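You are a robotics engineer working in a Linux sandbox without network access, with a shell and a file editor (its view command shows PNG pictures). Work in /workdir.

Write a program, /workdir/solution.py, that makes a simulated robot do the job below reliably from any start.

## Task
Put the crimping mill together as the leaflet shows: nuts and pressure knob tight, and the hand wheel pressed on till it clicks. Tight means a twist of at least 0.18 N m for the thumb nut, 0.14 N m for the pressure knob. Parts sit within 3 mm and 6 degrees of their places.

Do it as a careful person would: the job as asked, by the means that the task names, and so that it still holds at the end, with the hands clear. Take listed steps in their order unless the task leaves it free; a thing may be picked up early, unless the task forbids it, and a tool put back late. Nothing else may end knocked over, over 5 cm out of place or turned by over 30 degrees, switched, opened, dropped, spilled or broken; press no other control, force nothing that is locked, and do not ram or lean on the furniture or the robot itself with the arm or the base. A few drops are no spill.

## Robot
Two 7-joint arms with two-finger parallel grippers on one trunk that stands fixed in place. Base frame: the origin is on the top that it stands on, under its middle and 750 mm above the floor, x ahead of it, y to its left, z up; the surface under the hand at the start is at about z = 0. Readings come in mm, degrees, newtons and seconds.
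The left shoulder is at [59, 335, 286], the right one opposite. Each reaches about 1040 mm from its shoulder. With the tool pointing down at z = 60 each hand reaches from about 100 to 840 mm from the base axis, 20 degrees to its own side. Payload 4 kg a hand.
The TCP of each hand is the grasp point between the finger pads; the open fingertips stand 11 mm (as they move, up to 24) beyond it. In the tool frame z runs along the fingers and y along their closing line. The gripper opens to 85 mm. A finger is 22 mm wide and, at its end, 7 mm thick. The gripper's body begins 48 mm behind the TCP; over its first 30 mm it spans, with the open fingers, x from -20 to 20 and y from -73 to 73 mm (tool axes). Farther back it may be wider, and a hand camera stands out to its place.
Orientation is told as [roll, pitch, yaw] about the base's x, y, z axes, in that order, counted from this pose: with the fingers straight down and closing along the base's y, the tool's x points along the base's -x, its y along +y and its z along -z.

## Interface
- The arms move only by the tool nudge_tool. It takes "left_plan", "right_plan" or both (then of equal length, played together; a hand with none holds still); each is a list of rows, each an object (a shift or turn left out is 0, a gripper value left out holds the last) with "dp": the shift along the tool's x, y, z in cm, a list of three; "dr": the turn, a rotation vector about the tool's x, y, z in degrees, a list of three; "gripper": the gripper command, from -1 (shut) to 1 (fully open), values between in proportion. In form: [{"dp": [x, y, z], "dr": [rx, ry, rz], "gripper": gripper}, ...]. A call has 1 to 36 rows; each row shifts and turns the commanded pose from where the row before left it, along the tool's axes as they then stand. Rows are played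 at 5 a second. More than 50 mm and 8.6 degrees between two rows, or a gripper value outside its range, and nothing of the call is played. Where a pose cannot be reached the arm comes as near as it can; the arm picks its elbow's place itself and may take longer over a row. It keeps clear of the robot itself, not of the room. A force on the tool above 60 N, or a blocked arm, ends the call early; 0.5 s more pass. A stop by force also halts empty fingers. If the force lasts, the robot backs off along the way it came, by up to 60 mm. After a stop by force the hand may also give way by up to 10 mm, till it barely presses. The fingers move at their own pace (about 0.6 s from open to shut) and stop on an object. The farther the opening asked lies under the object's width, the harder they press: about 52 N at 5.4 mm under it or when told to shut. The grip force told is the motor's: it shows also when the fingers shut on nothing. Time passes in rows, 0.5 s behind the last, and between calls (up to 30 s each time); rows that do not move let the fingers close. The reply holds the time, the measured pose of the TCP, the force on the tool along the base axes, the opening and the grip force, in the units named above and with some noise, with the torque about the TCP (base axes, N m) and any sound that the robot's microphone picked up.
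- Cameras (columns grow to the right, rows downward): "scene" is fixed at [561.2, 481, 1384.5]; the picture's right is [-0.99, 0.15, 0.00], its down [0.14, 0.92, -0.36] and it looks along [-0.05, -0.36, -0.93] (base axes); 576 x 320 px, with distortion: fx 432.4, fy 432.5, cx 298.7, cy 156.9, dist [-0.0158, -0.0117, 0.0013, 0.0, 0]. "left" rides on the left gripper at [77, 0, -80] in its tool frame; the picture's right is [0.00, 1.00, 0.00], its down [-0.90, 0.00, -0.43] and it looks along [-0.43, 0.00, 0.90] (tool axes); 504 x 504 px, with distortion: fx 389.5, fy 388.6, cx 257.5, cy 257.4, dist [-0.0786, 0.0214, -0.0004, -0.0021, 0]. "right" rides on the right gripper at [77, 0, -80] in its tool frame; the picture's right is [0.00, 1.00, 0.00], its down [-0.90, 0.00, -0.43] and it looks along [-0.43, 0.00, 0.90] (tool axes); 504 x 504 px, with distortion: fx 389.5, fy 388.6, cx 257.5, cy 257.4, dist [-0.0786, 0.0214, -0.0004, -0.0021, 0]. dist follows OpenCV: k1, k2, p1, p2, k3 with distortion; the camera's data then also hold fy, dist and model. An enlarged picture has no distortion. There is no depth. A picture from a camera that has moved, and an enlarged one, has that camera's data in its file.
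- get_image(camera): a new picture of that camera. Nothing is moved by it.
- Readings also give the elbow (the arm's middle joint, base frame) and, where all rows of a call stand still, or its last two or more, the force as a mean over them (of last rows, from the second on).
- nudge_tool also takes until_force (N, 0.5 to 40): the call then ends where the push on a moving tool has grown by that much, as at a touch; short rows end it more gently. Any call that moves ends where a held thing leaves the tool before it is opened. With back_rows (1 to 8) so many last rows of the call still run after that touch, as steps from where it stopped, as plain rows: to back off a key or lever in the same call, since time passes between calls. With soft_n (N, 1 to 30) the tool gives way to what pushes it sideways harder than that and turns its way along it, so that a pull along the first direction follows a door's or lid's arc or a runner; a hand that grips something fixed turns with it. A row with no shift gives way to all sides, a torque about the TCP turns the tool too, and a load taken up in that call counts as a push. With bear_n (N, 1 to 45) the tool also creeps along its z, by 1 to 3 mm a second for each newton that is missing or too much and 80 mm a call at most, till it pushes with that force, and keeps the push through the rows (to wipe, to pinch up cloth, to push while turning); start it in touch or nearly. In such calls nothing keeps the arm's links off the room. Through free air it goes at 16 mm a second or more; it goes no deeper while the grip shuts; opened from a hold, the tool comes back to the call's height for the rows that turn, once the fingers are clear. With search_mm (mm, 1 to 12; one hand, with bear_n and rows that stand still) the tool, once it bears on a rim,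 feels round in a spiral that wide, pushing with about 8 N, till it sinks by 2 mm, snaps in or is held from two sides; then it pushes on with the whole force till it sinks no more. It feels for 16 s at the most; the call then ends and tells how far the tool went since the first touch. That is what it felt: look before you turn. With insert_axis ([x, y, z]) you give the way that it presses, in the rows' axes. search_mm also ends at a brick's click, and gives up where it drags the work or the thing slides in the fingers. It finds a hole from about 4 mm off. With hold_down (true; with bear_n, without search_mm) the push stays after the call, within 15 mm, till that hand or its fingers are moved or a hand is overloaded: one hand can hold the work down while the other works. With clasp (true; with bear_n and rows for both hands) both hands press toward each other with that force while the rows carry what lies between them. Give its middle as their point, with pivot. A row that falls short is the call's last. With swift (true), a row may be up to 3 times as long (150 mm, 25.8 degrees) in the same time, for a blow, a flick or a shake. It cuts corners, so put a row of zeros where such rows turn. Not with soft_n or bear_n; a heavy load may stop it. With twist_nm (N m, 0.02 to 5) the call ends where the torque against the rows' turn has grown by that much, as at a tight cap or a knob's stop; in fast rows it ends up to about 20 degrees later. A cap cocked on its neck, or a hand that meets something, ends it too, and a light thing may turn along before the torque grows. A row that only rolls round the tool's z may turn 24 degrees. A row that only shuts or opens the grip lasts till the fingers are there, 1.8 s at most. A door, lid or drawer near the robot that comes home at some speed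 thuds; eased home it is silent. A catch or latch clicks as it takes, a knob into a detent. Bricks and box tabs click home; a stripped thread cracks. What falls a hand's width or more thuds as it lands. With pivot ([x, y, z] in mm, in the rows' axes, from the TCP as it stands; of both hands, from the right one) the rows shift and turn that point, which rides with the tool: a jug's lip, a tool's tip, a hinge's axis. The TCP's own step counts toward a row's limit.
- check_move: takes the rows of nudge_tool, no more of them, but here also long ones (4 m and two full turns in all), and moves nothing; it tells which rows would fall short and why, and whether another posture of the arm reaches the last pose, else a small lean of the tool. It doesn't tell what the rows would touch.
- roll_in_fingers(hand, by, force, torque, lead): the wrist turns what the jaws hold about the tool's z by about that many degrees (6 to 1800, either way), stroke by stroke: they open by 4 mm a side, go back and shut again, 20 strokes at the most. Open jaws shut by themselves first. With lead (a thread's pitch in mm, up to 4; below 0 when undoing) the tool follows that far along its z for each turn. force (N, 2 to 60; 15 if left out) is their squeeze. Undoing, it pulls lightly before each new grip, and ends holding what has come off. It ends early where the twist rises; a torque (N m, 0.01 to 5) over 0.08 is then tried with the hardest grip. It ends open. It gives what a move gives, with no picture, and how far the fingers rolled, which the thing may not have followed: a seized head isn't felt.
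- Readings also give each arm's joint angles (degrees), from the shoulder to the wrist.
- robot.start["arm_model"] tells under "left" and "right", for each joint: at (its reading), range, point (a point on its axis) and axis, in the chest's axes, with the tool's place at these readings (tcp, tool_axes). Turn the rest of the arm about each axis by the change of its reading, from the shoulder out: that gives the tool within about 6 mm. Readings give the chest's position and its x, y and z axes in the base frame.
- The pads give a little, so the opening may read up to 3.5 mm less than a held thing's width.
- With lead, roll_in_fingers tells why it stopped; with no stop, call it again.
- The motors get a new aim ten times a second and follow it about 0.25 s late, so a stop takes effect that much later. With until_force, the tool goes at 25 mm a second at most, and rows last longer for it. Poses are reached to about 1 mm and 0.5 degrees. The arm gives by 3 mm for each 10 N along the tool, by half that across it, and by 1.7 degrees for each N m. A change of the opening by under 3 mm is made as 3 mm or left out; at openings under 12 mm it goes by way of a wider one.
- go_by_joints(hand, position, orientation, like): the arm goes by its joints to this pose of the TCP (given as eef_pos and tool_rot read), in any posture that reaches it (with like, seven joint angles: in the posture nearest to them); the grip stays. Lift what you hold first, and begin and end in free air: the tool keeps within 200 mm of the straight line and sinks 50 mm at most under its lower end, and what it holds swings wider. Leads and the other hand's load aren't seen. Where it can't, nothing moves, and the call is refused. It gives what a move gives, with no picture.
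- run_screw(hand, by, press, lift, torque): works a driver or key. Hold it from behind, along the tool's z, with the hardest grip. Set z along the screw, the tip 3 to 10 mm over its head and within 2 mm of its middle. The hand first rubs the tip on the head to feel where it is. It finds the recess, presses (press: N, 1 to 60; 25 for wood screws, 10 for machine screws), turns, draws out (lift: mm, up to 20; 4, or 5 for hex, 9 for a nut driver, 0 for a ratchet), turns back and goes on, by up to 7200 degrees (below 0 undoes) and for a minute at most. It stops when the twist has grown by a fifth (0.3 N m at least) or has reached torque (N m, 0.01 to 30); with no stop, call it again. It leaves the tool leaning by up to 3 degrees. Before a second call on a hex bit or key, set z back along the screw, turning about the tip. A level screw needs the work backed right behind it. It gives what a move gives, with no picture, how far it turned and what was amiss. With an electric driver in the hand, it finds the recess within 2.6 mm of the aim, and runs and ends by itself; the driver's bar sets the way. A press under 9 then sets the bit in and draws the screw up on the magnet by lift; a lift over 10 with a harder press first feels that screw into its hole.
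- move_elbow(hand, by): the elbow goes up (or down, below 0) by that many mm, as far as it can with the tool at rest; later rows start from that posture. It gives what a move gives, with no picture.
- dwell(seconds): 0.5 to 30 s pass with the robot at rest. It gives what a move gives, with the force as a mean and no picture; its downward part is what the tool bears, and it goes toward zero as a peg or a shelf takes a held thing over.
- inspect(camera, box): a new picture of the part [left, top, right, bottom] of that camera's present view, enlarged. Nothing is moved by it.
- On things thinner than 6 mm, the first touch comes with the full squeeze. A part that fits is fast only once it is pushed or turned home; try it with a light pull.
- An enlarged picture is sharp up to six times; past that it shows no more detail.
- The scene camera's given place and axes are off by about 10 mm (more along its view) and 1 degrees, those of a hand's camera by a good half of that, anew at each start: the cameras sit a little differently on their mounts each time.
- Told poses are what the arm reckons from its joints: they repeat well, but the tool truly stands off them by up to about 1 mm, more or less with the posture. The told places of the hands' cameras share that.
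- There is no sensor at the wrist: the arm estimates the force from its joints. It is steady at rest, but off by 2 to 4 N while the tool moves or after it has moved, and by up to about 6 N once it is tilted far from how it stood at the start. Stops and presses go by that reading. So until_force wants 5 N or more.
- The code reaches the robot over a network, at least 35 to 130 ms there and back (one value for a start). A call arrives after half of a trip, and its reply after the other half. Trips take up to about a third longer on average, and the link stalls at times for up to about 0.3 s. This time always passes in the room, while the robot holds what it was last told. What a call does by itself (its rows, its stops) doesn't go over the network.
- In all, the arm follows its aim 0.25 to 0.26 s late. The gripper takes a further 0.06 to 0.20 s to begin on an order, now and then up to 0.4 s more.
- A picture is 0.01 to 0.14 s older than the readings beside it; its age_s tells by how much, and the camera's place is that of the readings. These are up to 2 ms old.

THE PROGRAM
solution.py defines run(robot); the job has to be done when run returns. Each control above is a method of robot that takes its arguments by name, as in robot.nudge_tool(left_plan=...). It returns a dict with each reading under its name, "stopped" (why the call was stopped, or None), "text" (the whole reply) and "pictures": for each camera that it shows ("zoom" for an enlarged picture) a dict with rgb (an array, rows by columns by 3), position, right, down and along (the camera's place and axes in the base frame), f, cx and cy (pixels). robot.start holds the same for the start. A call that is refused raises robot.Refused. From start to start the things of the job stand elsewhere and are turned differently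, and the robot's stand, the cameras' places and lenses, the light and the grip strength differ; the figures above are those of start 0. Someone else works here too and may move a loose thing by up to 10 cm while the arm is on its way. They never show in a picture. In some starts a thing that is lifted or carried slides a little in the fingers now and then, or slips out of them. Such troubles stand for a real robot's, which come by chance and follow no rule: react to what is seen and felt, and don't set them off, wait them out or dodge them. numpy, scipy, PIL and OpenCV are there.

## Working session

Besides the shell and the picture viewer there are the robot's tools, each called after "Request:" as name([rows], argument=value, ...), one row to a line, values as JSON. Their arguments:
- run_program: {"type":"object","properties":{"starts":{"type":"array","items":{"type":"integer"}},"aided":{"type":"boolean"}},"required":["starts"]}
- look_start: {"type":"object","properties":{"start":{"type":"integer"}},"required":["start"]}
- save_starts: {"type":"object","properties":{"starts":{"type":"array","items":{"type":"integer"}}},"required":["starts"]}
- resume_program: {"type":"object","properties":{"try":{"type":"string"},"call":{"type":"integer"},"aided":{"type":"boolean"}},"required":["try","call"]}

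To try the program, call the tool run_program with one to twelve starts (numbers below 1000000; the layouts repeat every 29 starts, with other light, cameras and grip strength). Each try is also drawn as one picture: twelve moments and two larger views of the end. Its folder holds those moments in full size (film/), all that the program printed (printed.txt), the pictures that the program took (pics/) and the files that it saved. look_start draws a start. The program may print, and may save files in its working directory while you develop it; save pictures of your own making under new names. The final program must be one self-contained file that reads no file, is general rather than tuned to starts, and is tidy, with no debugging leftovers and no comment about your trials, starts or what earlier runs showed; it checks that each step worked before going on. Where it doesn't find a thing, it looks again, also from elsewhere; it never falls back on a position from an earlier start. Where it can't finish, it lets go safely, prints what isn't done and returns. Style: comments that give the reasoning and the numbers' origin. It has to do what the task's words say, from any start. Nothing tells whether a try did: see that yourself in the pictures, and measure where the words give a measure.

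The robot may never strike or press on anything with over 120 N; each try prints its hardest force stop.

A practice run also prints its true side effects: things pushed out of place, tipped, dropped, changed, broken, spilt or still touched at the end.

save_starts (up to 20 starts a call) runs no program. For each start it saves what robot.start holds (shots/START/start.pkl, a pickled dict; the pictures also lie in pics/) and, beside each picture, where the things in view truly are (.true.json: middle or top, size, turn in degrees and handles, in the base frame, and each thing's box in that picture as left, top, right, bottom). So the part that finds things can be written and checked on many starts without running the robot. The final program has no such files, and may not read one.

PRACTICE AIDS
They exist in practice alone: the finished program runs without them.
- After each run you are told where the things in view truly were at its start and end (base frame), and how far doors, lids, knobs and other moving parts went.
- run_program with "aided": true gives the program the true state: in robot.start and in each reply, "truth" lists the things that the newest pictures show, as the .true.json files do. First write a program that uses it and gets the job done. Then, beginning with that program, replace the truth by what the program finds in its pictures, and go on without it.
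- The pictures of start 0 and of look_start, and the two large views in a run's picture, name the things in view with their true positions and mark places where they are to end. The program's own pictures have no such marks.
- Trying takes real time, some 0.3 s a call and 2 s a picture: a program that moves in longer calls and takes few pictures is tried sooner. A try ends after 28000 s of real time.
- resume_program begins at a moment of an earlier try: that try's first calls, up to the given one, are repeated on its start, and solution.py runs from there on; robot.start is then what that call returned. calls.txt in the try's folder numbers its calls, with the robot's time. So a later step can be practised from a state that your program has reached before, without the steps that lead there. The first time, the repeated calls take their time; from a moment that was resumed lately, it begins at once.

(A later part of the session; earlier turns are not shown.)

```bash
cd /workdir/dev; cat m4_plan.py; cat m3_arm.py
```

```text
# ---------------------------------------------------------------- planning grips
class Relief:
    """The height of all that stands on the table, in cells of 1 mm."""

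    CORNER, SIZE = np.array([-200, -950]), np.array([1400, 1900])

    def __init__(self, things, ground=0.0):
        heights = np.full(self.SIZE, ground, np.float32)
        for thing in things:
            (x, y), patch = relief_patch(thing.kind.shape, tuple(thing.pose.round(4).ravel()))
            part = heights[x:x + patch.shape[0], y:y + patch.shape[1]]
            np.maximum(part, patch, out=part)
        self.grown = {0: heights}

    @classmethod
    def cells(cls, points):
        return np.clip(np.rint(points[..., :2]).astype(int) - cls.CORNER, 0, cls.SIZE - 1)

    def heights(self, points, room=0):
        """The greatest height within room mm (an even number) of each point."""
        if room not in self.grown:
            # Crosses and squares in turn grow it by an octagon, which is near enough to a circle and much quicker.
            crossed = cv2.dilate(self.grown[0], cv2.getStructuringElement(cv2.MORPH_CROSS, (3, 3)), iterations=room // 2)
            self.grown[room] = cv2.dilate(crossed, np.ones((room + 1, room + 1)))
        return self.grown[room][tuple(self.cells(points).T)]

    def lift(self, points, room=0):
        """How far the points have to rise to be clear of everything within room mm; below 0 where they are."""
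        return float((self.heights(points, room) - points[:, 2]).max())


@functools.lru_cache(64)
def relief_patch(shape, pose):
    """The heights of a shape at a pose (16 numbers), found by rays from far above, and the first cell of them."""
    pose, far = np.reshape(pose, (4, 4)), 1e6
    cells = Relief.cells(carry(pose, shape.skin))
    low, high = np.maximum(cells.min(0) - 2, 0), np.minimum(cells.max(0) + 3, Relief.SIZE)
    x, y = np.mgrid[low[0]:high[0], low[1]:high[1]]
    feet, back = np.c_[np.c_[x.ravel(), y.ravel()] + Relief.CORNER, np.zeros(x.size)], inverse(pose)
    entry = shape.entry(carry(back, (*pose[:2, 3], far)), carry(back, feet), 0.0)
    return low, (far * (1 - entry)).reshape(x.shape).astype(np.float32)


APPROACH_SLACK, RELEASE_SLACK = 9, 4    # by how much the fingers stand wider than the part, before and after the grip
TIP_GAP = 0.8                           # between the finger tips and what lies under them
STEEPEST = 56                           # degrees of tilt; beyond, the gripper's body comes down on the table
LEAST_HOLD = 0.2


@functools.cache
def finger_sweep(width, slack):
    """Points all over the hand, both shut on this width and opened by the slack."""
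    return np.vstack([hand_shape(round(width + slack)).skin, hand_shape(round(width), False).skin])


def drawn_back(tool, relief, points, spare=0.0):
    """The tool's pose, slid up between its pads till the points are clear but for spare mm; None if they never are."""
    up = unit(EZ - tool[2, 1] * tool[:3, 1])
    for _ in range(3):
        lift = relief.lift(carry(tool, points)) + TIP_GAP - spare
        if lift < 0.05:
            return tool
        tool = shift(up * lift / up[2]) @ tool
    return None


def cramped(tool, relief, points):
    """A cost for what stands within 4 mm beside the hand."""
    return min(1.5, 0.3 * max(0.0, relief.lift(carry(tool, points), 4)))


def grips_on(kind, pose, relief):
    """All grips on a part that lies at this pose: (faces, the tool's pose in the part's axes, cost)."""
    grips = []
    for faces in kind.faces:
        if abs((pose @ faces.axes)[2, 1]) > 0.65:
            continue
        points = finger_sweep(faces.width, APPROACH_SLACK)
        for angle, flip in itertools.product(range(0, 360, 5), (0, 180)):
            grip = faces.axes @ turn(EY, angle) @ turn(EZ, flip)
            tilt = tilt_of(pose @ grip)
            if tilt > STEEPEST:
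                continue
            bite = carry(inverse(grip), faces.patch)[:, 2].max() + 2.5
            tool = drawn_back(pose @ grip @ shift(0, 0, bite - finger_tip(faces.width)), relief, points)
            if tool is not None and faces.hold(inverse(pose) @ tool) >= LEAST_HOLD:
                grips.append((faces, inverse(pose) @ tool, 0.03 * tilt + cramped(tool, relief, points)))
    return grips


class Plan:
    """How a part is moved: by which hand and grip, to which pose, and how far short of that it is let go.

    seat is that pose in the frame's axes, or None if the part is only set down to be taken afresh.
    """

    def __init__(self, hand, faces, grip, target, seat, drop, cost):
        self.hand, self.faces, self.grip, self.target = hand, faces, grip, target
        self.seat, self.drop, self.cost = seat, drop, cost


def plans_for(kind, pose, grips, targets, hands, relief):
    """Yields ways to bring a part from its pose to one of the targets (pose, seat), roughly the cheapest first.

    hands holds what each hand costs in itself.
    """
    if not grips or not targets:
        return
    seated = targets[0][1] is not None
    held = np.array([grip for _, grip, _ in grips])
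    taken, placed = pose @ held, np.array([target for target, _ in targets])[None] @ held[:, None]
    lean = tilt_of(placed)
    fits = np.array([faces.fits or not seated for faces, _, _ in grips])[:, None]
    common = np.array([cost + 4 * (1 - faces.hold(grip)) for faces, grip, cost in grips])[:, None]
    common = np.where(fits & (lean < STEEPEST), common + 0.05 * lean, np.inf)
    above = shift(0, 0, 20 + kind.entry * seated)
    threaded = seated and kind.thread is not None
    costs = np.array([common + extra + 2 * (threaded and ~hand.can_screw(placed))
                      + 0.002 * apart_in_turn(hand.pose, taken)[:, None]
                      + np.maximum(hand.strain(taken), hand.strain(shift(0, 0, 50) @ taken))[:, None]
                      + np.maximum(hand.strain(placed), hand.strain(above @ placed)) for hand, extra in hands.items()])
    for index in np.argsort(costs, axis=None):
        if not np.isfinite(costs.flat[index]):
            return
        h, g, t = np.unravel_index(index, costs.shape)
        (faces, grip, _), (target, seat) = grips[g], targets[t]
        points, allowed = finger_sweep(faces.width, RELEASE_SLACK), kind.drop * seated
        tool = drawn_back(target @ grip, relief, points, allowed)
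        if tool is None:
            continue
        shallower = inverse(target) @ tool
        hold = faces.hold(shallower)
        if hold < LEAST_HOLD or relief.lift(carry(pose @ shallower, finger_sweep(faces.width, APPROACH_SLACK))) > 0:
            continue
        drop = float(np.clip(relief.lift(carry(tool, points)) + TIP_GAP, 0, allowed))
        more = 4 * (faces.hold(grip) - hold) + 0.03 * drop + cramped(shift(0, 0, drop) @ tool, relief, points) * (not seated)
        yield costs.flat[index], Plan(list(hands)[h], faces, shallower, target, seat, drop, costs.flat[index] + more)


def cheapest(plans):
    """The best of plans that come with a rising lower bound of their cost; None if there is none."""
    best = None
    for bound, plan in plans:
        if best and bound >= best.cost:
            break
        if not best or plan.cost < best.cost:
            best = plan
    return best


# ---------------------------------------------------------------- the arms
UPPER_ARM, FOREARM, WRIST = 421.0, 314.4, 309.5     # from the arm model; WRIST is from the wrist's middle to the TCP
FINGERS_DOWN = turn(EY, 180)
NOMINAL_MOUNT = shift(77, 0, -79.7) @ turn(EZ, 90) @ turn(EX, -25.49)
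REST_JOINTS = [-36, 20, 0, 85, 0, 75, 0]    # the same for both arms, which are mirrored
ROW_TURN = 7.8      # degrees; a row may turn 8.6, and the first one also makes up for the arm's lag


class Trouble(Exception):
    """A step did not work; the text tells what was seen or felt."""


class Impasse(Trouble):
    """A trouble that beginning the step afresh would not mend."""


class Link:
    """The robot and its latest readings."""

    def __init__(self, robot):
        self.robot, self.readings, self.sounds = robot, dict(robot.start), []

    def call(self, control, **arguments):
        try:
            reply = getattr(self.robot, control)(**arguments)
        except self.robot.Refused as refusal:
            raise Trouble(f"{control} was refused: {refusal}") from refusal
        self.readings.update(reply)
        self.sounds += [reply["heard"]] if reply.get("heard") else []
        return reply


@functools.cache
def pointing_down(*tilts):
    """Turns of the tool: straight down or tilted so much to eight sides, and each of these at all headings."""
    leans = [np.eye(4)] + [turn(turn(EZ, way)[:3, 0], tilt) for tilt in tilts for way in range(0, 360, 45)]
    return np.array([lean @ turn(EZ, yaw) @ FINGERS_DOWN for lean in leans for yaw in range(0, 360, 20)])


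def wrist_of(poses):
    return poses[..., :3, 3] - WRIST * poses[..., :3, 2]


def dot(a, b):
    return (a * b).sum(-1)


def tilt_of(poses):
    return np.degrees(np.arccos(np.clip(-poses[..., 2, 2], -1, 1)))


def wrist_roll(poses, forearms):
    """The angle of the last joint: that of the tool's -y from the wrist's bending axis."""
    z, back = poses[..., :3, 2], -poses[..., :3, 1]
    hinge = unit(np.cross(forearms, z))
    return np.degrees(np.arctan2(dot(np.cross(hinge, back), z), dot(hinge, back)))


def beyond(value, easy, most):
    """A cost that is 0 as far as easy, 2 at most, and endless past it."""
    share = (value - easy) / (most - easy)
    return np.where(share > 1, np.inf, 2 * np.maximum(share, 0) ** 2)


class Hand:
    """One arm with its gripper and its camera."""

    def __init__(self, link, side):
        self.link, self.side, self.outward = link, side, 1 if side == "left" else -1
        points = link.readings["arm_model"][side]["point"]
        self.shoulder = np.add(link.readings["chest position"], (*points[0][:2], points[1][2]))
        self.lens = link.readings["pictures"][side]
        self.mount = np.eye(4)      # by which the camera sits off its told pose
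        self.offset = np.zeros(3)   # from the told TCP to the one that follows from the camera's steadier pose
        self.aim = self.pose        # the commanded pose, from which the rows count
        self.load, self.faces = None, None      # the thing in the fingers, and by which faces they hold it
        self.taken = self.load_pose = None      # its pose in the tool's axes: as it was taken, and as last seen
        # At rest the hand stands 36 degrees to its own side, clear of all that the other one does.
        self.rest = shift(self.shoulder + (360, 265 * self.outward, 80)) @ turn(EZ, 180 + 36 * self.outward) @ FINGERS_DOWN

    def reading(self, name):
        return np.array(self.link.readings[f"{self.side}_{name}"], float)

    @property
    def pose(self):
        pose = shift(self.reading("eef_pos") + self.offset)
        pose[:3, :3] = Rotation.from_euler("xyz", self.reading("tool_rot"), degrees=True).as_matrix()
        return pose @ FINGERS_DOWN

    @property
    def opening(self):
        return float(self.reading("width"))

    def outline(self):
        """Points all over the hand and what it holds, in the tool's axes."""
        points = hand_shape(round(self.opening)).skin
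        return np.vstack([points, carry(self.load_pose, self.load.kind.shape.skin)]) if self.load else points

    # -------- reach
    def forearms(self, wrists):
        """The forearm's direction for each place of the wrist, with the elbow on top."""
        line = wrists - self.shoulder
        length = np.clip(np.linalg.norm(line, axis=-1, keepdims=True), 200, UPPER_ARM + FOREARM - 1)
        ahead = unit(line)
        along = (UPPER_ARM ** 2 - FOREARM ** 2 + length ** 2) / (2 * length)
        return unit((length - along) * ahead - np.sqrt(UPPER_ARM ** 2 - along ** 2) * unit(EZ - ahead[..., 2:] * ahead))

    def strain(self, poses):
        """What it costs to hold each pose; endless where a joint is at its end or the other arm is too near."""
        wrists = wrist_of(poses)
        forearms, z = self.forearms(wrists), poses[..., :3, 2]
        length = np.linalg.norm(wrists - self.shoulder, axis=-1)
        bend = np.degrees(np.arccos(np.clip(dot(forearms, z), -1, 1)))
        elbow_axis = unit(np.cross(EZ, wrists - self.shoulder))
        twist = np.degrees(np.arccos(np.clip(dot(unit(np.cross(forearms, z)), elbow_axis), -1, 1)))
        across = -np.minimum(self.outward * wrists[..., 1], self.outward * poses[..., 1, 3])
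        from_other_arm = np.min([np.linalg.norm((wrists + ahead * z - self.shoulder * (1, -1, 1))[..., :2], axis=-1)
                                 for ahead in (0, 210)], axis=0)
        # The elbow's range leaves 245 to 735 mm; the wrist bends by 117 degrees and rolls by 175. A straight wrist
        # is kept away from, since the joints before and behind it then spin.
        return (beyond(length, 670, 728) + beyond(-length, -320, -262) + beyond(bend, 95, 112) + beyond(-bend, -30, -12)
                + beyond(twist, 70, 115) + beyond(np.abs(wrist_roll(poses, forearms)), 125, 166)
                + beyond(across, 150, 340) + beyond(-from_other_arm, -240, -150))

    def can_screw(self, poses):
        """Whether the tool points straight down, with room left in the wrist for a thread's first half turn."""
        return (tilt_of(poses) < 2) & (wrist_roll(poses, self.forearms(wrist_of(poses))) < -10)

    def links(self, pose):
        """Points along the forearm and the wrist, with the tool at this pose."""
        wrist = wrist_of(pose)
        return np.vstack([np.linspace(wrist - FOREARM * self.forearms(wrist), wrist, 8),
                          np.linspace(wrist, wrist + 140 * pose[:3, 2], 4)])

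    def way_to(self, goal, relief):
        """Poses from here to the goal, over all that stands between; the wrist rolls the way that its stop leaves open."""
        start = self.aim
        share = np.linspace(0, 1, 81)[:, None]
        wrists = wrist_of(start) + share * (wrist_of(goal) - wrist_of(start))
        line = wrists - self.shoulder
        least = min(290, *np.linalg.norm(line[[0, -1]], axis=1))
        flat = np.maximum(np.linalg.norm(line[:, :2], axis=1), np.sqrt(np.maximum(least ** 2 - line[:, 2] ** 2, 0)))
        wrists[:, :2] = self.shoulder[:2] + unit(line[:, :2]) * flat[:, None]
        z = unit(start[:3, 2] + share * (goal[:3, 2] - start[:3, 2]))
        forearms = self.forearms(wrists)
        true_roll = wrist_roll(start, unit(wrist_of(start) - self.reading("elbow")))
        first = true_roll + wrap(wrist_roll(start, forearms[0]) - true_roll)
        rolls = first + share[:, 0] * (wrist_roll(goal, forearms[-1]) - first)
        poses = np.array([upright(np.cross(axis, forearm), axis, wrist + WRIST * axis) @ turn(EZ, roll)
                          for wrist, axis, forearm, roll in zip(wrists, z, forearms, rolls)])
        # Near its ends the way keeps 12 mm off everything, and between them, where the arm cuts corners, 30 mm.
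        outline, tcps = self.outline(), poses[:, :3, 3]
        tight, wide = (np.array([relief.lift(carry(pose, outline), room) + room for pose in poses]) for room in (12, 30))
        from_ends = np.min([np.linalg.norm((tcps - tcps[end])[:, :2], axis=1) for end in (0, -1)], axis=0)
        heights = tcps[:, 2] + np.maximum(tight + (wide - tight) * np.clip(from_ends / 50 - 0.4, 0, 1), 0)
        for _ in range(400):    # pulls the way tight over what it has to clear
            heights[1:-1] = np.maximum(heights[1:-1], (heights[:-2] + heights[2:]) / 2)
        poses[:, 2, 3] = heights
        kept = [poses[0]]
        for pose, following in zip(poses[1:], poses[2:]):
            distance, angle = apart(kept[-1], following)
            if distance > 35 or angle > ROW_TURN:
                kept.append(pose)
        way = [start]
        for pose in (*kept, poses[-1], goal):
            if max(apart(way[-1], pose)) > 0.01:
                way += steps_between(way[-1], pose, 36)
        return way[1:]

    # -------- motion
    def call(self, control, **arguments):
        """Works a control, and notices at once when the fingers have shut on nothing where the load was."""
        reply = self.link.call(control, **arguments)
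        if self.load and self.opening < self.faces.width / 2 - 1:
            thing, self.load, self.aim = self.load, None, self.pose
            thing.pose, thing.lost = self.pose @ self.load_pose, True
            raise Trouble(f"the {thing.kind.name} has left the fingers")
        return reply

    def nudge(self, rows, **options):
        return self.call("nudge_tool", **{f"{self.side}_plan": rows}, **options)

    def follow(self, poses, **options):
        """Goes through the poses; returns why the robot stopped, or None."""
        for first in range(0, len(poses), 35):
            part = poses[first:first + 35]
            twists = [twist_of(inverse(a) @ b) for a, b in zip([self.aim, *part], part)]
            reply = self.nudge([{"dp": (t[:3] / 10).tolist(), "dr": t[3:].tolist()} for t in twists] + [{}], **options)
            # The joints stick anywhere within half a mm of their aim, so only what lasts of a miss is made up for.
            distance, angle = apart(part[-1], self.pose)
            trusted = distance < 1.5 and angle < 1 and not reply["stopped"]
            self.aim = part[-1] @ small_move(twist_of(inverse(part[-1]) @ self.pose) / 4) if trusted else self.pose
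            if reply["stopped"]:
                return reply["stopped"]
        return None

    def glide(self, goal, stride=20.0, **options):
        """Goes straight to the goal in rows of stride mm at most; returns why the robot stopped, or None."""
        return self.follow(steps_between(self.aim, goal, stride), **options)

    def travel(self, goal, relief):
        """Goes to the goal through free air."""
        for _ in range(3):
            stopped = self.follow(self.way_to(goal, relief))
            if stopped:
                raise Trouble(f"the {self.side} hand was stopped on its way: {stopped}")
            distance, angle = apart(self.pose, goal)
            arrived, wrist = distance < 3 and angle < 1.5, wrist_of(goal)
            # An elbow that has sunk to the side could touch what the way was planned over.
            if not arrived or np.linalg.norm(wrist - FOREARM * self.forearms(wrist) - self.reading("elbow")) > 120:
                self.raise_elbow()
            if arrived:
                return
        raise Trouble(f"the {self.side} hand stays {distance:.0f} mm and {angle:.0f} degrees short of its goal")

    def go_home(self, relief):
        """Goes to rest, and there into the posture that strain() reckons with: the shoulder faces the hand."""
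        stopped = self.follow(self.way_to(self.rest, relief))
        if stopped:
            raise Trouble(f"the {self.side} hand was stopped on its way to rest: {stopped}")
        if apart(self.pose, self.rest)[0] > 10 or np.abs(self.reading("joint angles") - REST_JOINTS).max() > 60:
            self.link.call("go_by_joints", hand=self.side, position=self.rest[:3, 3].tolist(),
                           orientation=[0, 0, heading(-self.rest[:3, 0])], like=REST_JOINTS)
        self.raise_elbow()

    def push(self, step):
        """Moves the aim by a step (base axes) even though the tool can't follow, and reads the force at rest."""
        return self.nudge([{"dp": (step @ self.aim[:3, :3] / 10).tolist()}, {}, {}])

    def ease(self, way):
        """Takes back what the arm has been strained by, till less than 3 N push the tool this way."""
        for _ in range(8):
            force = self.reading("wrist_force") @ way
            if force < 3:
                break
            self.push(0.6 * force * way)    # arm and pads together give by 0.6 to 1 mm for each N
        self.aim = self.pose

    def raise_elbow(self):
        self.call("move_elbow", hand=self.side, by=300)
        self.aim = self.pose

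    def open_to(self, opening):
        self.nudge([{"gripper": float(np.clip(opening / 42.5 - 1, -1, 1))}])

    # -------- sight
    def look(self, point=None, field=None):
        """A picture of all that the camera sees, or enlarged on a field (mm) round a point."""
        size = np.array(self.lens["rgb"].shape[1::-1])
        middle, half = size / 2, size / 2
        if point is not None:
            local = carry(inverse(self.pose @ NOMINAL_MOUNT @ self.mount), point)
            slope = local[:2] / max(local[2], 1)
            bent = 1 + self.lens["dist"][0] * min(slope @ slope, 1)
            half = np.clip(self.lens["f"] * field / 2 / max(local[2], 1), size / 12, size / 2)
            middle = np.clip((self.lens["cx"], self.lens["cy"]) + self.lens["f"] * slope * bent, half, size - half)
        return self.picture(np.r_[middle - half, middle + half])

    def panorama(self):
        """All that the camera sees at twice the sharpness, joined from four enlarged quarters."""
        size = np.array(self.lens["rgb"].shape[1::-1])
        tiles = [self.picture(np.r_[corner, corner + 0.54 * size]) for corner in 0.46 * size * np.array(list(np.ndindex(2, 2)))]
        focal, whole = 2 * self.lens["f"], tuple(2 * size + 40)
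        centre, total, weights = np.array(whole) / 2, 0.0, 1e-6
        for tile in tiles:
            scale = focal / tile.focal
            move = np.c_[scale * np.eye(2), centre - scale * tile.centre]
            fade = np.outer(*(np.minimum(np.arange(n), np.arange(n)[::-1]) for n in tile.size[::-1])).astype(np.float32)
            weight = cv2.warpAffine(fade, move, whole)[..., None] + 1e-3 * cv2.warpAffine(
                np.ones_like(fade), move, whole, borderValue=1e-2)[..., None]
            total += weight * cv2.warpAffine(tile.rgb, move, whole, borderMode=cv2.BORDER_REPLICATE)
            weights += weight
        view = View(np.rint(total / weights).astype(np.uint8), focal, centre, tiles[0].camera, tiles[0].blockers)
        view.told = tiles[0].told
        return view

    def picture(self, box):
        picture = self.call("inspect", camera=self.side, box=[int(round(v)) for v in box])["pictures"]["zoom"]
        told = upright(picture["down"], picture["along"], picture["position"])
        tool = told @ inverse(NOMINAL_MOUNT)
        change = tool[:3, 3] - self.pose[:3, 3]
        self.offset, self.aim = self.offset + change, shift(change) @ self.aim
        view = View(picture["rgb"], picture["f"], (picture["cx"], picture["cy"]), told @ self.mount,
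                    [(hand_shape(round(self.opening), False), tool)])
        view.told, view.tool = told, tool
        return view


def steps_between(start, goal, stride):
    twist = twist_of(inverse(start) @ goal)
    count = int(np.ceil(max(np.linalg.norm(twist[:3]) / stride, np.linalg.norm(twist[3:]) / ROW_TURN, 1e-6)))
    return [start @ small_move(twist * (n + 1) / count) for n in range(count)]
```

```bash
cd /workdir/runs; for s in 59 62 68 80; do echo "=== $s"; n=$(grep -n '^!!' 029_start$s/log.txt | head -1 | cut -d: -f1); sed -n "$((n-14)),$((n+2))p" 029_start$s/log.txt | cut -c1-260; done
```

```text
=== 59
   front -80.47473547132847
== feed table at call 81 t 191.4 real 904 cpu 182
      #82 t=223.8 real=17.6 nudge_ r n=6  p=[420.7, -595.9, 365.6] r=[0.0, -0.1, 143.9] F=[-0.1, 1.9, -1.2] M=[-0.26, -0.04, 0.04] w=85.1 g=0.1 
      #83 t=225.6 real=1.3 move_e r n=0 {'by': 300} p=[420.4, -596.0, 365.8] r=[0.0, -0.1, 143.9] F=[0.8, 1.3, -0.2] M=[-0.16, 0.19, -0.06] w=85.1 g=0.0 ['right hand out of reach, approached as far as the arm can: row 1']
      #84 t=229.7 real=2.7 nudge_ l n=17  p=[528.1, 145.4, 114.0] r=[0.1, 0.1, -90.1] F=[-1.1, -0.9, 2.3] M=[0.08, -0.02, -0.09] w=85.1 g=0.1  j=[37, 39, 25, 92, -19, 54, -95]
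      #86 t=231.1 real=0.9 nudge_ l n=3  p=[528.1, 206.1, 104.3] r=[0.2, 0.0, -90.1] F=[-1.4, -2.2, 0.8] M=[0.15, -0.26, -0.16] w=85.1 g=0.2 
   read feed table merit 0.89 at [528.6 205.5  25.5] tilt 0 moved [-0.14  0.6   0.35  0.46 -0.11 -0.05]
   plan feed table  left cost 0.0 drop 0.0 tilt 0 lean 0 hold 1.00
      #88 t=233.2 real=1.2 nudge_ l n=1  p=[528.1, 205.8, 104.1] r=[0.2, 0.0, -90.1] F=[-1.3, -2.3, 0.5] M=[0.15, -0.24, -0.18] w=59.2 g=0.1 
      #89 t=234.3 real=0.8 nudge_ l n=2  p=[528.0, 205.7, 99.4] r=[0.1, 0.0, -90.1] F=[-0.6, -1.7, 2.8] M=[0.11, -0.17, -0.1] w=59.2 g=0.1 
      #90 t=236.8 real=1.6 nudge_ l n=9 {'until_force': 8} p=[528.0, 206.1, 59.5] r=[0.1, 0.0, -90.1] F=[-1.1, -0.9, 1.7] M=[-0.01, -0.15, -0.17] w=59.2 g=0.1 
      #91 t=238.5 real=2.0 nudge_ l n=1  p=[528.6, 205.8, 60.1] r=[-0.3, 0.5, -90.0] F=[-0.7, -2.7, 0.6] M=[0.32, 0.02, -0.18] w=50.0 g=51.2 
      #92 t=240.5 real=1.9 nudge_ l n=7  p=[528.4, 205.5, 100.1] r=[-0.4, 0.4, -90.0] F=[0.0, -1.0, 0.7] M=[0.09, -0.12, -0.12] w=50.0 g=50.2 
      #93 t=244.8 real=3.8 nudge_ l n=28  p=[436.8, 42.7, 194.5] r=[-0.3, -0.1, 153.3] F=[-0.4, -1.8, 1.1] M=[0.2, 0.13, -0.15] w=29.2 g=2.7 ['stopped in row 19 (left hand): the held thing left the tool; the commanded pose is now the measured one'] j=[34, 28, 
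!! Trying again: the left hand was stopped on its way: stopped in row 19 (left hand): the held thing left the tool; the commanded pose is now the measured one.
      #94 t=248.9 real=2.9 nudge_ l n=17  p=[529.1, 205.7, 85.0] r=[0.0, 0.5, -90.1] F=[-0.6, -0.7, 1.6] M=[0.08, -0.02, -0.02] w=0.0 g=40.4  j=[30, 40, 24, 97, -20, 48, -88]
      #95 t=250.5 real=1.0 nudge_ l n=1  p=[529.0, 205.9, 84.8] r=[0.0, 0.5, -90.1] F=[-0.3, -0.8, 1.5] M=[0.09, 0.03, -0.01] w=85.1 g=0.1 
=== 62
   front -43.90519560634739
== feed table at call 95 t 199.0 real 943 cpu 175
      #96 t=234.2 real=19.4 nudge_ r n=21  p=[278.6, 202.6, 114.8] r=[0.2, -0.1, 131.2] F=[1.5, -1.7, 0.9] M=[0.3, 0.26, 0.05] w=85.2 g=0.0  j=[80, 47, 25, 74, -20, 63, -102]
      #98 t=235.5 real=0.8 nudge_ r n=3  p=[318.3, 156.9, 105.1] r=[0.1, -0.3, 131.2] F=[0.2, 0.6, 0.6] M=[-0.04, 0.03, 0.11] w=85.2 g=0.0 
   read feed table merit 0.96 at [317.2 154.1  25.5] tilt 0 moved [-1.32  1.6  -0.51 -0.01  0.39  0.11]
   plan feed table  right cost 0.0 drop 0.0 tilt 0 lean 0 hold 1.00
      #100 t=237.4 real=1.1 nudge_ r n=1  p=[318.2, 156.9, 104.8] r=[0.2, -0.2, 131.2] F=[0.4, 0.4, 0.9] M=[0.0, 0.07, 0.12] w=59.2 g=0.0 
      #101 t=238.5 real=0.7 nudge_ r n=2  p=[317.5, 155.4, 98.9] r=[0.1, 0.3, 131.2] F=[1.8, 0.3, 0.3] M=[-0.07, 0.12, 0.04] w=59.2 g=0.1 
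      #102 t=240.9 real=1.7 nudge_ r n=9 {'until_force': 8} p=[318.1, 155.3, 58.8] r=[0.2, 0.3, 131.2] F=[0.5, -1.3, 1.1] M=[0.21, -0.06, 0.06] w=59.2 g=0.1 
      #103 t=242.6 real=2.0 nudge_ r n=1  p=[318.2, 155.4, 59.0] r=[0.1, 0.3, 131.2] F=[0.6, -1.1, 1.2] M=[0.17, -0.03, 0.05] w=50.0 g=51.2 
      #104 t=244.6 real=1.9 nudge_ r n=7  p=[317.4, 155.5, 99.2] r=[0.1, 0.3, 131.2] F=[0.7, -0.7, -1.8] M=[0.21, -0.07, 0.08] w=50.0 g=51.3 
      #105 t=250.8 real=5.5 nudge_ r n=28  p=[398.3, -130.4, 174.5] r=[0.0, -0.1, -44.1] F=[0.5, 1.2, -0.8] M=[-0.08, 0.0, 0.09] w=50.0 g=50.8  j=[17, 22, -18, 108, 9, 52, 97]
   frame True sup 0.93 n 679 moved [ 0.49 -1.5  -0.33 -0.07 -0.03  0.15]
      #107 t=252.2 real=1.2 nudge_ r n=4  p=[397.6, -132.6, 78.4] r=[-0.4, 0.1, -43.7] F=[0.5, -0.5, 3.1] M=[0.15, 0.06, 0.14] w=23.6 g=2.6 ['stopped in row 4 (right hand): the held thing left the tool; the commanded pose is now the measured one']
!! Trying again: the feed table has left the fingers.
      #108 t=253.0 real=0.6 nudge_ l n=1  p=[420.6, 594.6, 365.9] r=[-0.3, 0.0, -143.8] F=[-2.4, -0.3, 1.6] M=[0.05, -0.44, -0.13] w=85.2 g=0.0 
      #109 t=254.4 real=1.0 nudge_ r n=1  p=[397.5, -132.6, 78.2] r=[-0.3, 0.1, -43.7] F=[1.0, 0.0, 0.8] M=[0.01, 0.06, 0.04] w=85.2 g=0.0 
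=== 68
== feed table at call 96 t 208.0 real 950 cpu 182
      #97 t=240.7 real=16.9 nudge_ r n=8  p=[420.3, -595.5, 365.7] r=[0.0, -0.2, 144.2] F=[-0.8, -0.9, -0.3] M=[0.37, -0.31, -0.11] w=85.3 g=0.1 
      #98 t=241.6 real=0.9 move_e r n=0 {'by': 300} p=[420.2, -595.6, 365.7] r=[0.0, -0.2, 144.2] F=[-0.8, -0.9, -0.3] M=[0.37, -0.31, -0.1] w=85.3 g=0.0 ['right hand out of reach, approached as far as the arm can: row 1']
      #99 t=244.9 real=2.1 nudge_ l n=13  p=[622.9, 393.9, 113.0] r=[-0.4, -4.0, 155.5] F=[-1.6, 0.6, 0.1] M=[-0.14, -0.07, 0.07] w=85.3 g=0.0  j=[-9, 48, -7, 71, 8, 65, 25]
      #101 t=246.2 real=0.8 nudge_ l n=3  p=[676.3, 367.8, 98.9] r=[-0.4, -4.1, 155.0] F=[-0.3, 0.7, -0.7] M=[-0.16, 0.05, -0.09] w=85.3 g=0.1 
   read feed table merit 0.89 at [673.  369.2  21.8] tilt 4 moved [ 1.4   0.47  1.34  0.28  0.11 -0.03]
   plan feed table  left cost 0.1 drop 0.0 tilt 4 lean 0 hold 1.00
      #103 t=248.0 real=0.9 nudge_ l n=1  p=[676.4, 367.7, 99.0] r=[-0.4, -4.0, 155.0] F=[0.0, 0.8, -0.9] M=[-0.16, 0.08, -0.11] w=59.3 g=0.1 
      #104 t=249.1 real=0.7 nudge_ l n=2  p=[675.7, 368.4, 96.5] r=[0.1, -4.0, 155.0] F=[0.4, 0.2, 0.0] M=[-0.01, 0.15, -0.04] w=59.3 g=0.0 
      #105 t=251.5 real=1.5 nudge_ l n=9 {'until_force': 8} p=[675.1, 368.4, 56.5] r=[0.1, -4.0, 155.0] F=[-1.3, -1.2, 0.6] M=[0.11, -0.12, 0.05] w=59.3 g=0.0 
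      #106 t=253.2 real=1.6 nudge_ l n=1  p=[675.2, 368.3, 56.7] r=[0.1, -4.0, 155.0] F=[-1.2, -0.9, 1.0] M=[0.06, -0.11, 0.01] w=49.9 g=47.6 
      #107 t=255.2 real=2.0 nudge_ l n=7  p=[675.3, 368.1, 97.5] r=[0.1, -4.0, 155.0] F=[-0.4, 1.8, -1.4] M=[-0.31, 0.0, -0.3] w=49.9 g=46.9 
   NOTE #108 left F=[0.5, -0.1, -0.7] ['heard: thud', 'stopped in row 12 (left hand): the held thing left the tool; the commanded pose is now the measured one']
      #108 t=258.2 real=3.0 nudge_ l n=17  p=[577.5, 104.1, 192.9] r=[0.8, -0.6, 77.8] F=[0.5, -0.1, -0.7] M=[0.08, 0.23, -0.03] w=0.0 g=37.2 ['heard: thud', 'stopped in row 12 (left hand): the held thing left the tool; the commanded pose is now the measured o
!! Trying again: the feed table has left the fingers.
      #109 t=259.8 real=1.0 nudge_ l n=1  p=[577.6, 104.1, 192.9] r=[0.8, -0.6, 77.9] F=[0.7, -0.4, -0.5] M=[0.07, 0.24, -0.08] w=84.8 g=0.0 
      #110 t=260.6 real=0.5 nudge_ r n=1  p=[420.2, -595.7, 365.7] r=[0.0, -0.2, 144.2] F=[-0.8, -0.6, -0.4] M=[0.33, -0.28, -0.12] w=85.3 g=0.0 
=== 80
   frame True sup 0.94 n 293 moved [-0.28  0.02  0.11  0.02  0.01 -0.04]
   seat feed table off [ 0.06  0.27 -0.01 -0.07 -0.01  0.19] 4 [(0.94, 400, 6.0), (0.53, 394, 9.8), (0.36, 390, 11.3)]
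== delivery table at call 119 t 257.2 real 932 cpu 175
      #120 t=261.4 real=2.7 nudge_ l n=16  p=[617.0, 350.5, 110.2] r=[-0.7, 2.4, 88.7] F=[-1.6, 0.9, 3.1] M=[0.06, -0.3, 0.02] w=84.8 g=0.1  j=[-6, 44, -5, 79, 2, 57, 93]
      #122 t=262.7 real=0.8 nudge_ l n=3  p=[615.8, 290.5, 103.3] r=[-0.7, 2.3, 88.7] F=[-1.0, 0.3, 0.5] M=[0.0, -0.08, -0.15] w=84.8 g=0.1 
   read delivery table merit 0.88 at [616.5 288.8  22.2] tilt 4 moved [-0.81  0.11 -1.59  0.39  1.75 -0.4 ]
   plan delivery table  left cost 0.1 drop 0.0 tilt 4 lean 0 hold 1.00
      #124 t=264.5 real=1.0 nudge_ l n=1  p=[615.9, 290.7, 103.4] r=[-0.7, 2.4, 88.7] F=[-1.0, 0.3, 0.5] M=[0.0, -0.06, -0.15] w=58.8 g=0.0 
      #125 t=265.5 real=0.6 nudge_ l n=2  p=[615.7, 291.6, 97.7] r=[-0.5, 4.0, 88.7] F=[-0.8, 0.1, 1.4] M=[0.03, -0.22, -0.15] w=58.8 g=0.1 
      #126 t=268.1 real=1.5 nudge_ l n=10 {'until_force': 8} p=[616.4, 291.4, 57.5] r=[-0.1, 3.9, 88.4] F=[-2.8, 1.0, 0.8] M=[-0.16, -0.44, 0.15] w=58.8 g=0.0  j=[-1, 48, -5, 81, 0, 50, 90]
      #127 t=269.5 real=1.3 nudge_ l n=1  p=[616.5, 291.4, 57.8] r=[-0.2, 3.9, 88.4] F=[-2.7, 1.1, 1.1] M=[-0.19, -0.41, 0.13] w=50.1 g=37.1 
      #128 t=271.3 real=1.7 nudge_ l n=6  p=[616.9, 291.3, 97.8] r=[-0.2, 3.9, 88.4] F=[-0.4, 0.2, 0.2] M=[-0.07, 0.01, -0.07] w=50.1 g=36.3 
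   NOTE #129 left F=[-1.5, 2.0, 0.9] ['heard: thud', 'stopped in row 15 (left hand): the held thing left the tool; the commanded pose is now the measured one']
      #129 t=274.7 real=3.0 nudge_ l n=21  p=[561.0, -5.7, 192.1] r=[1.3, 0.1, -172.3] F=[-1.5, 2.0, 0.9] M=[-0.2, -0.29, -0.14] w=5.3 g=3.5 ['heard: thud', 'stopped in row 15 (left hand): the held thing left the tool; the commanded pose is now the measured on
!! Trying again: the delivery table has left the fingers.
      #130 t=276.3 real=1.1 nudge_ l n=1  p=[560.8, -6.1, 192.4] r=[1.4, 0.1, -172.3] F=[-0.9, 3.9, 1.9] M=[-0.5, -0.1, -0.16] w=85.1 g=0.1 
      #131 t=277.1 real=0.6 nudge_ r n=1  p=[420.0, -595.8, 365.4] r=[0.0, 0.0, 143.9] F=[0.9, 0.7, 0.4] M=[-0.09, 0.07, 0.0] w=85.1 g=0.0 
```

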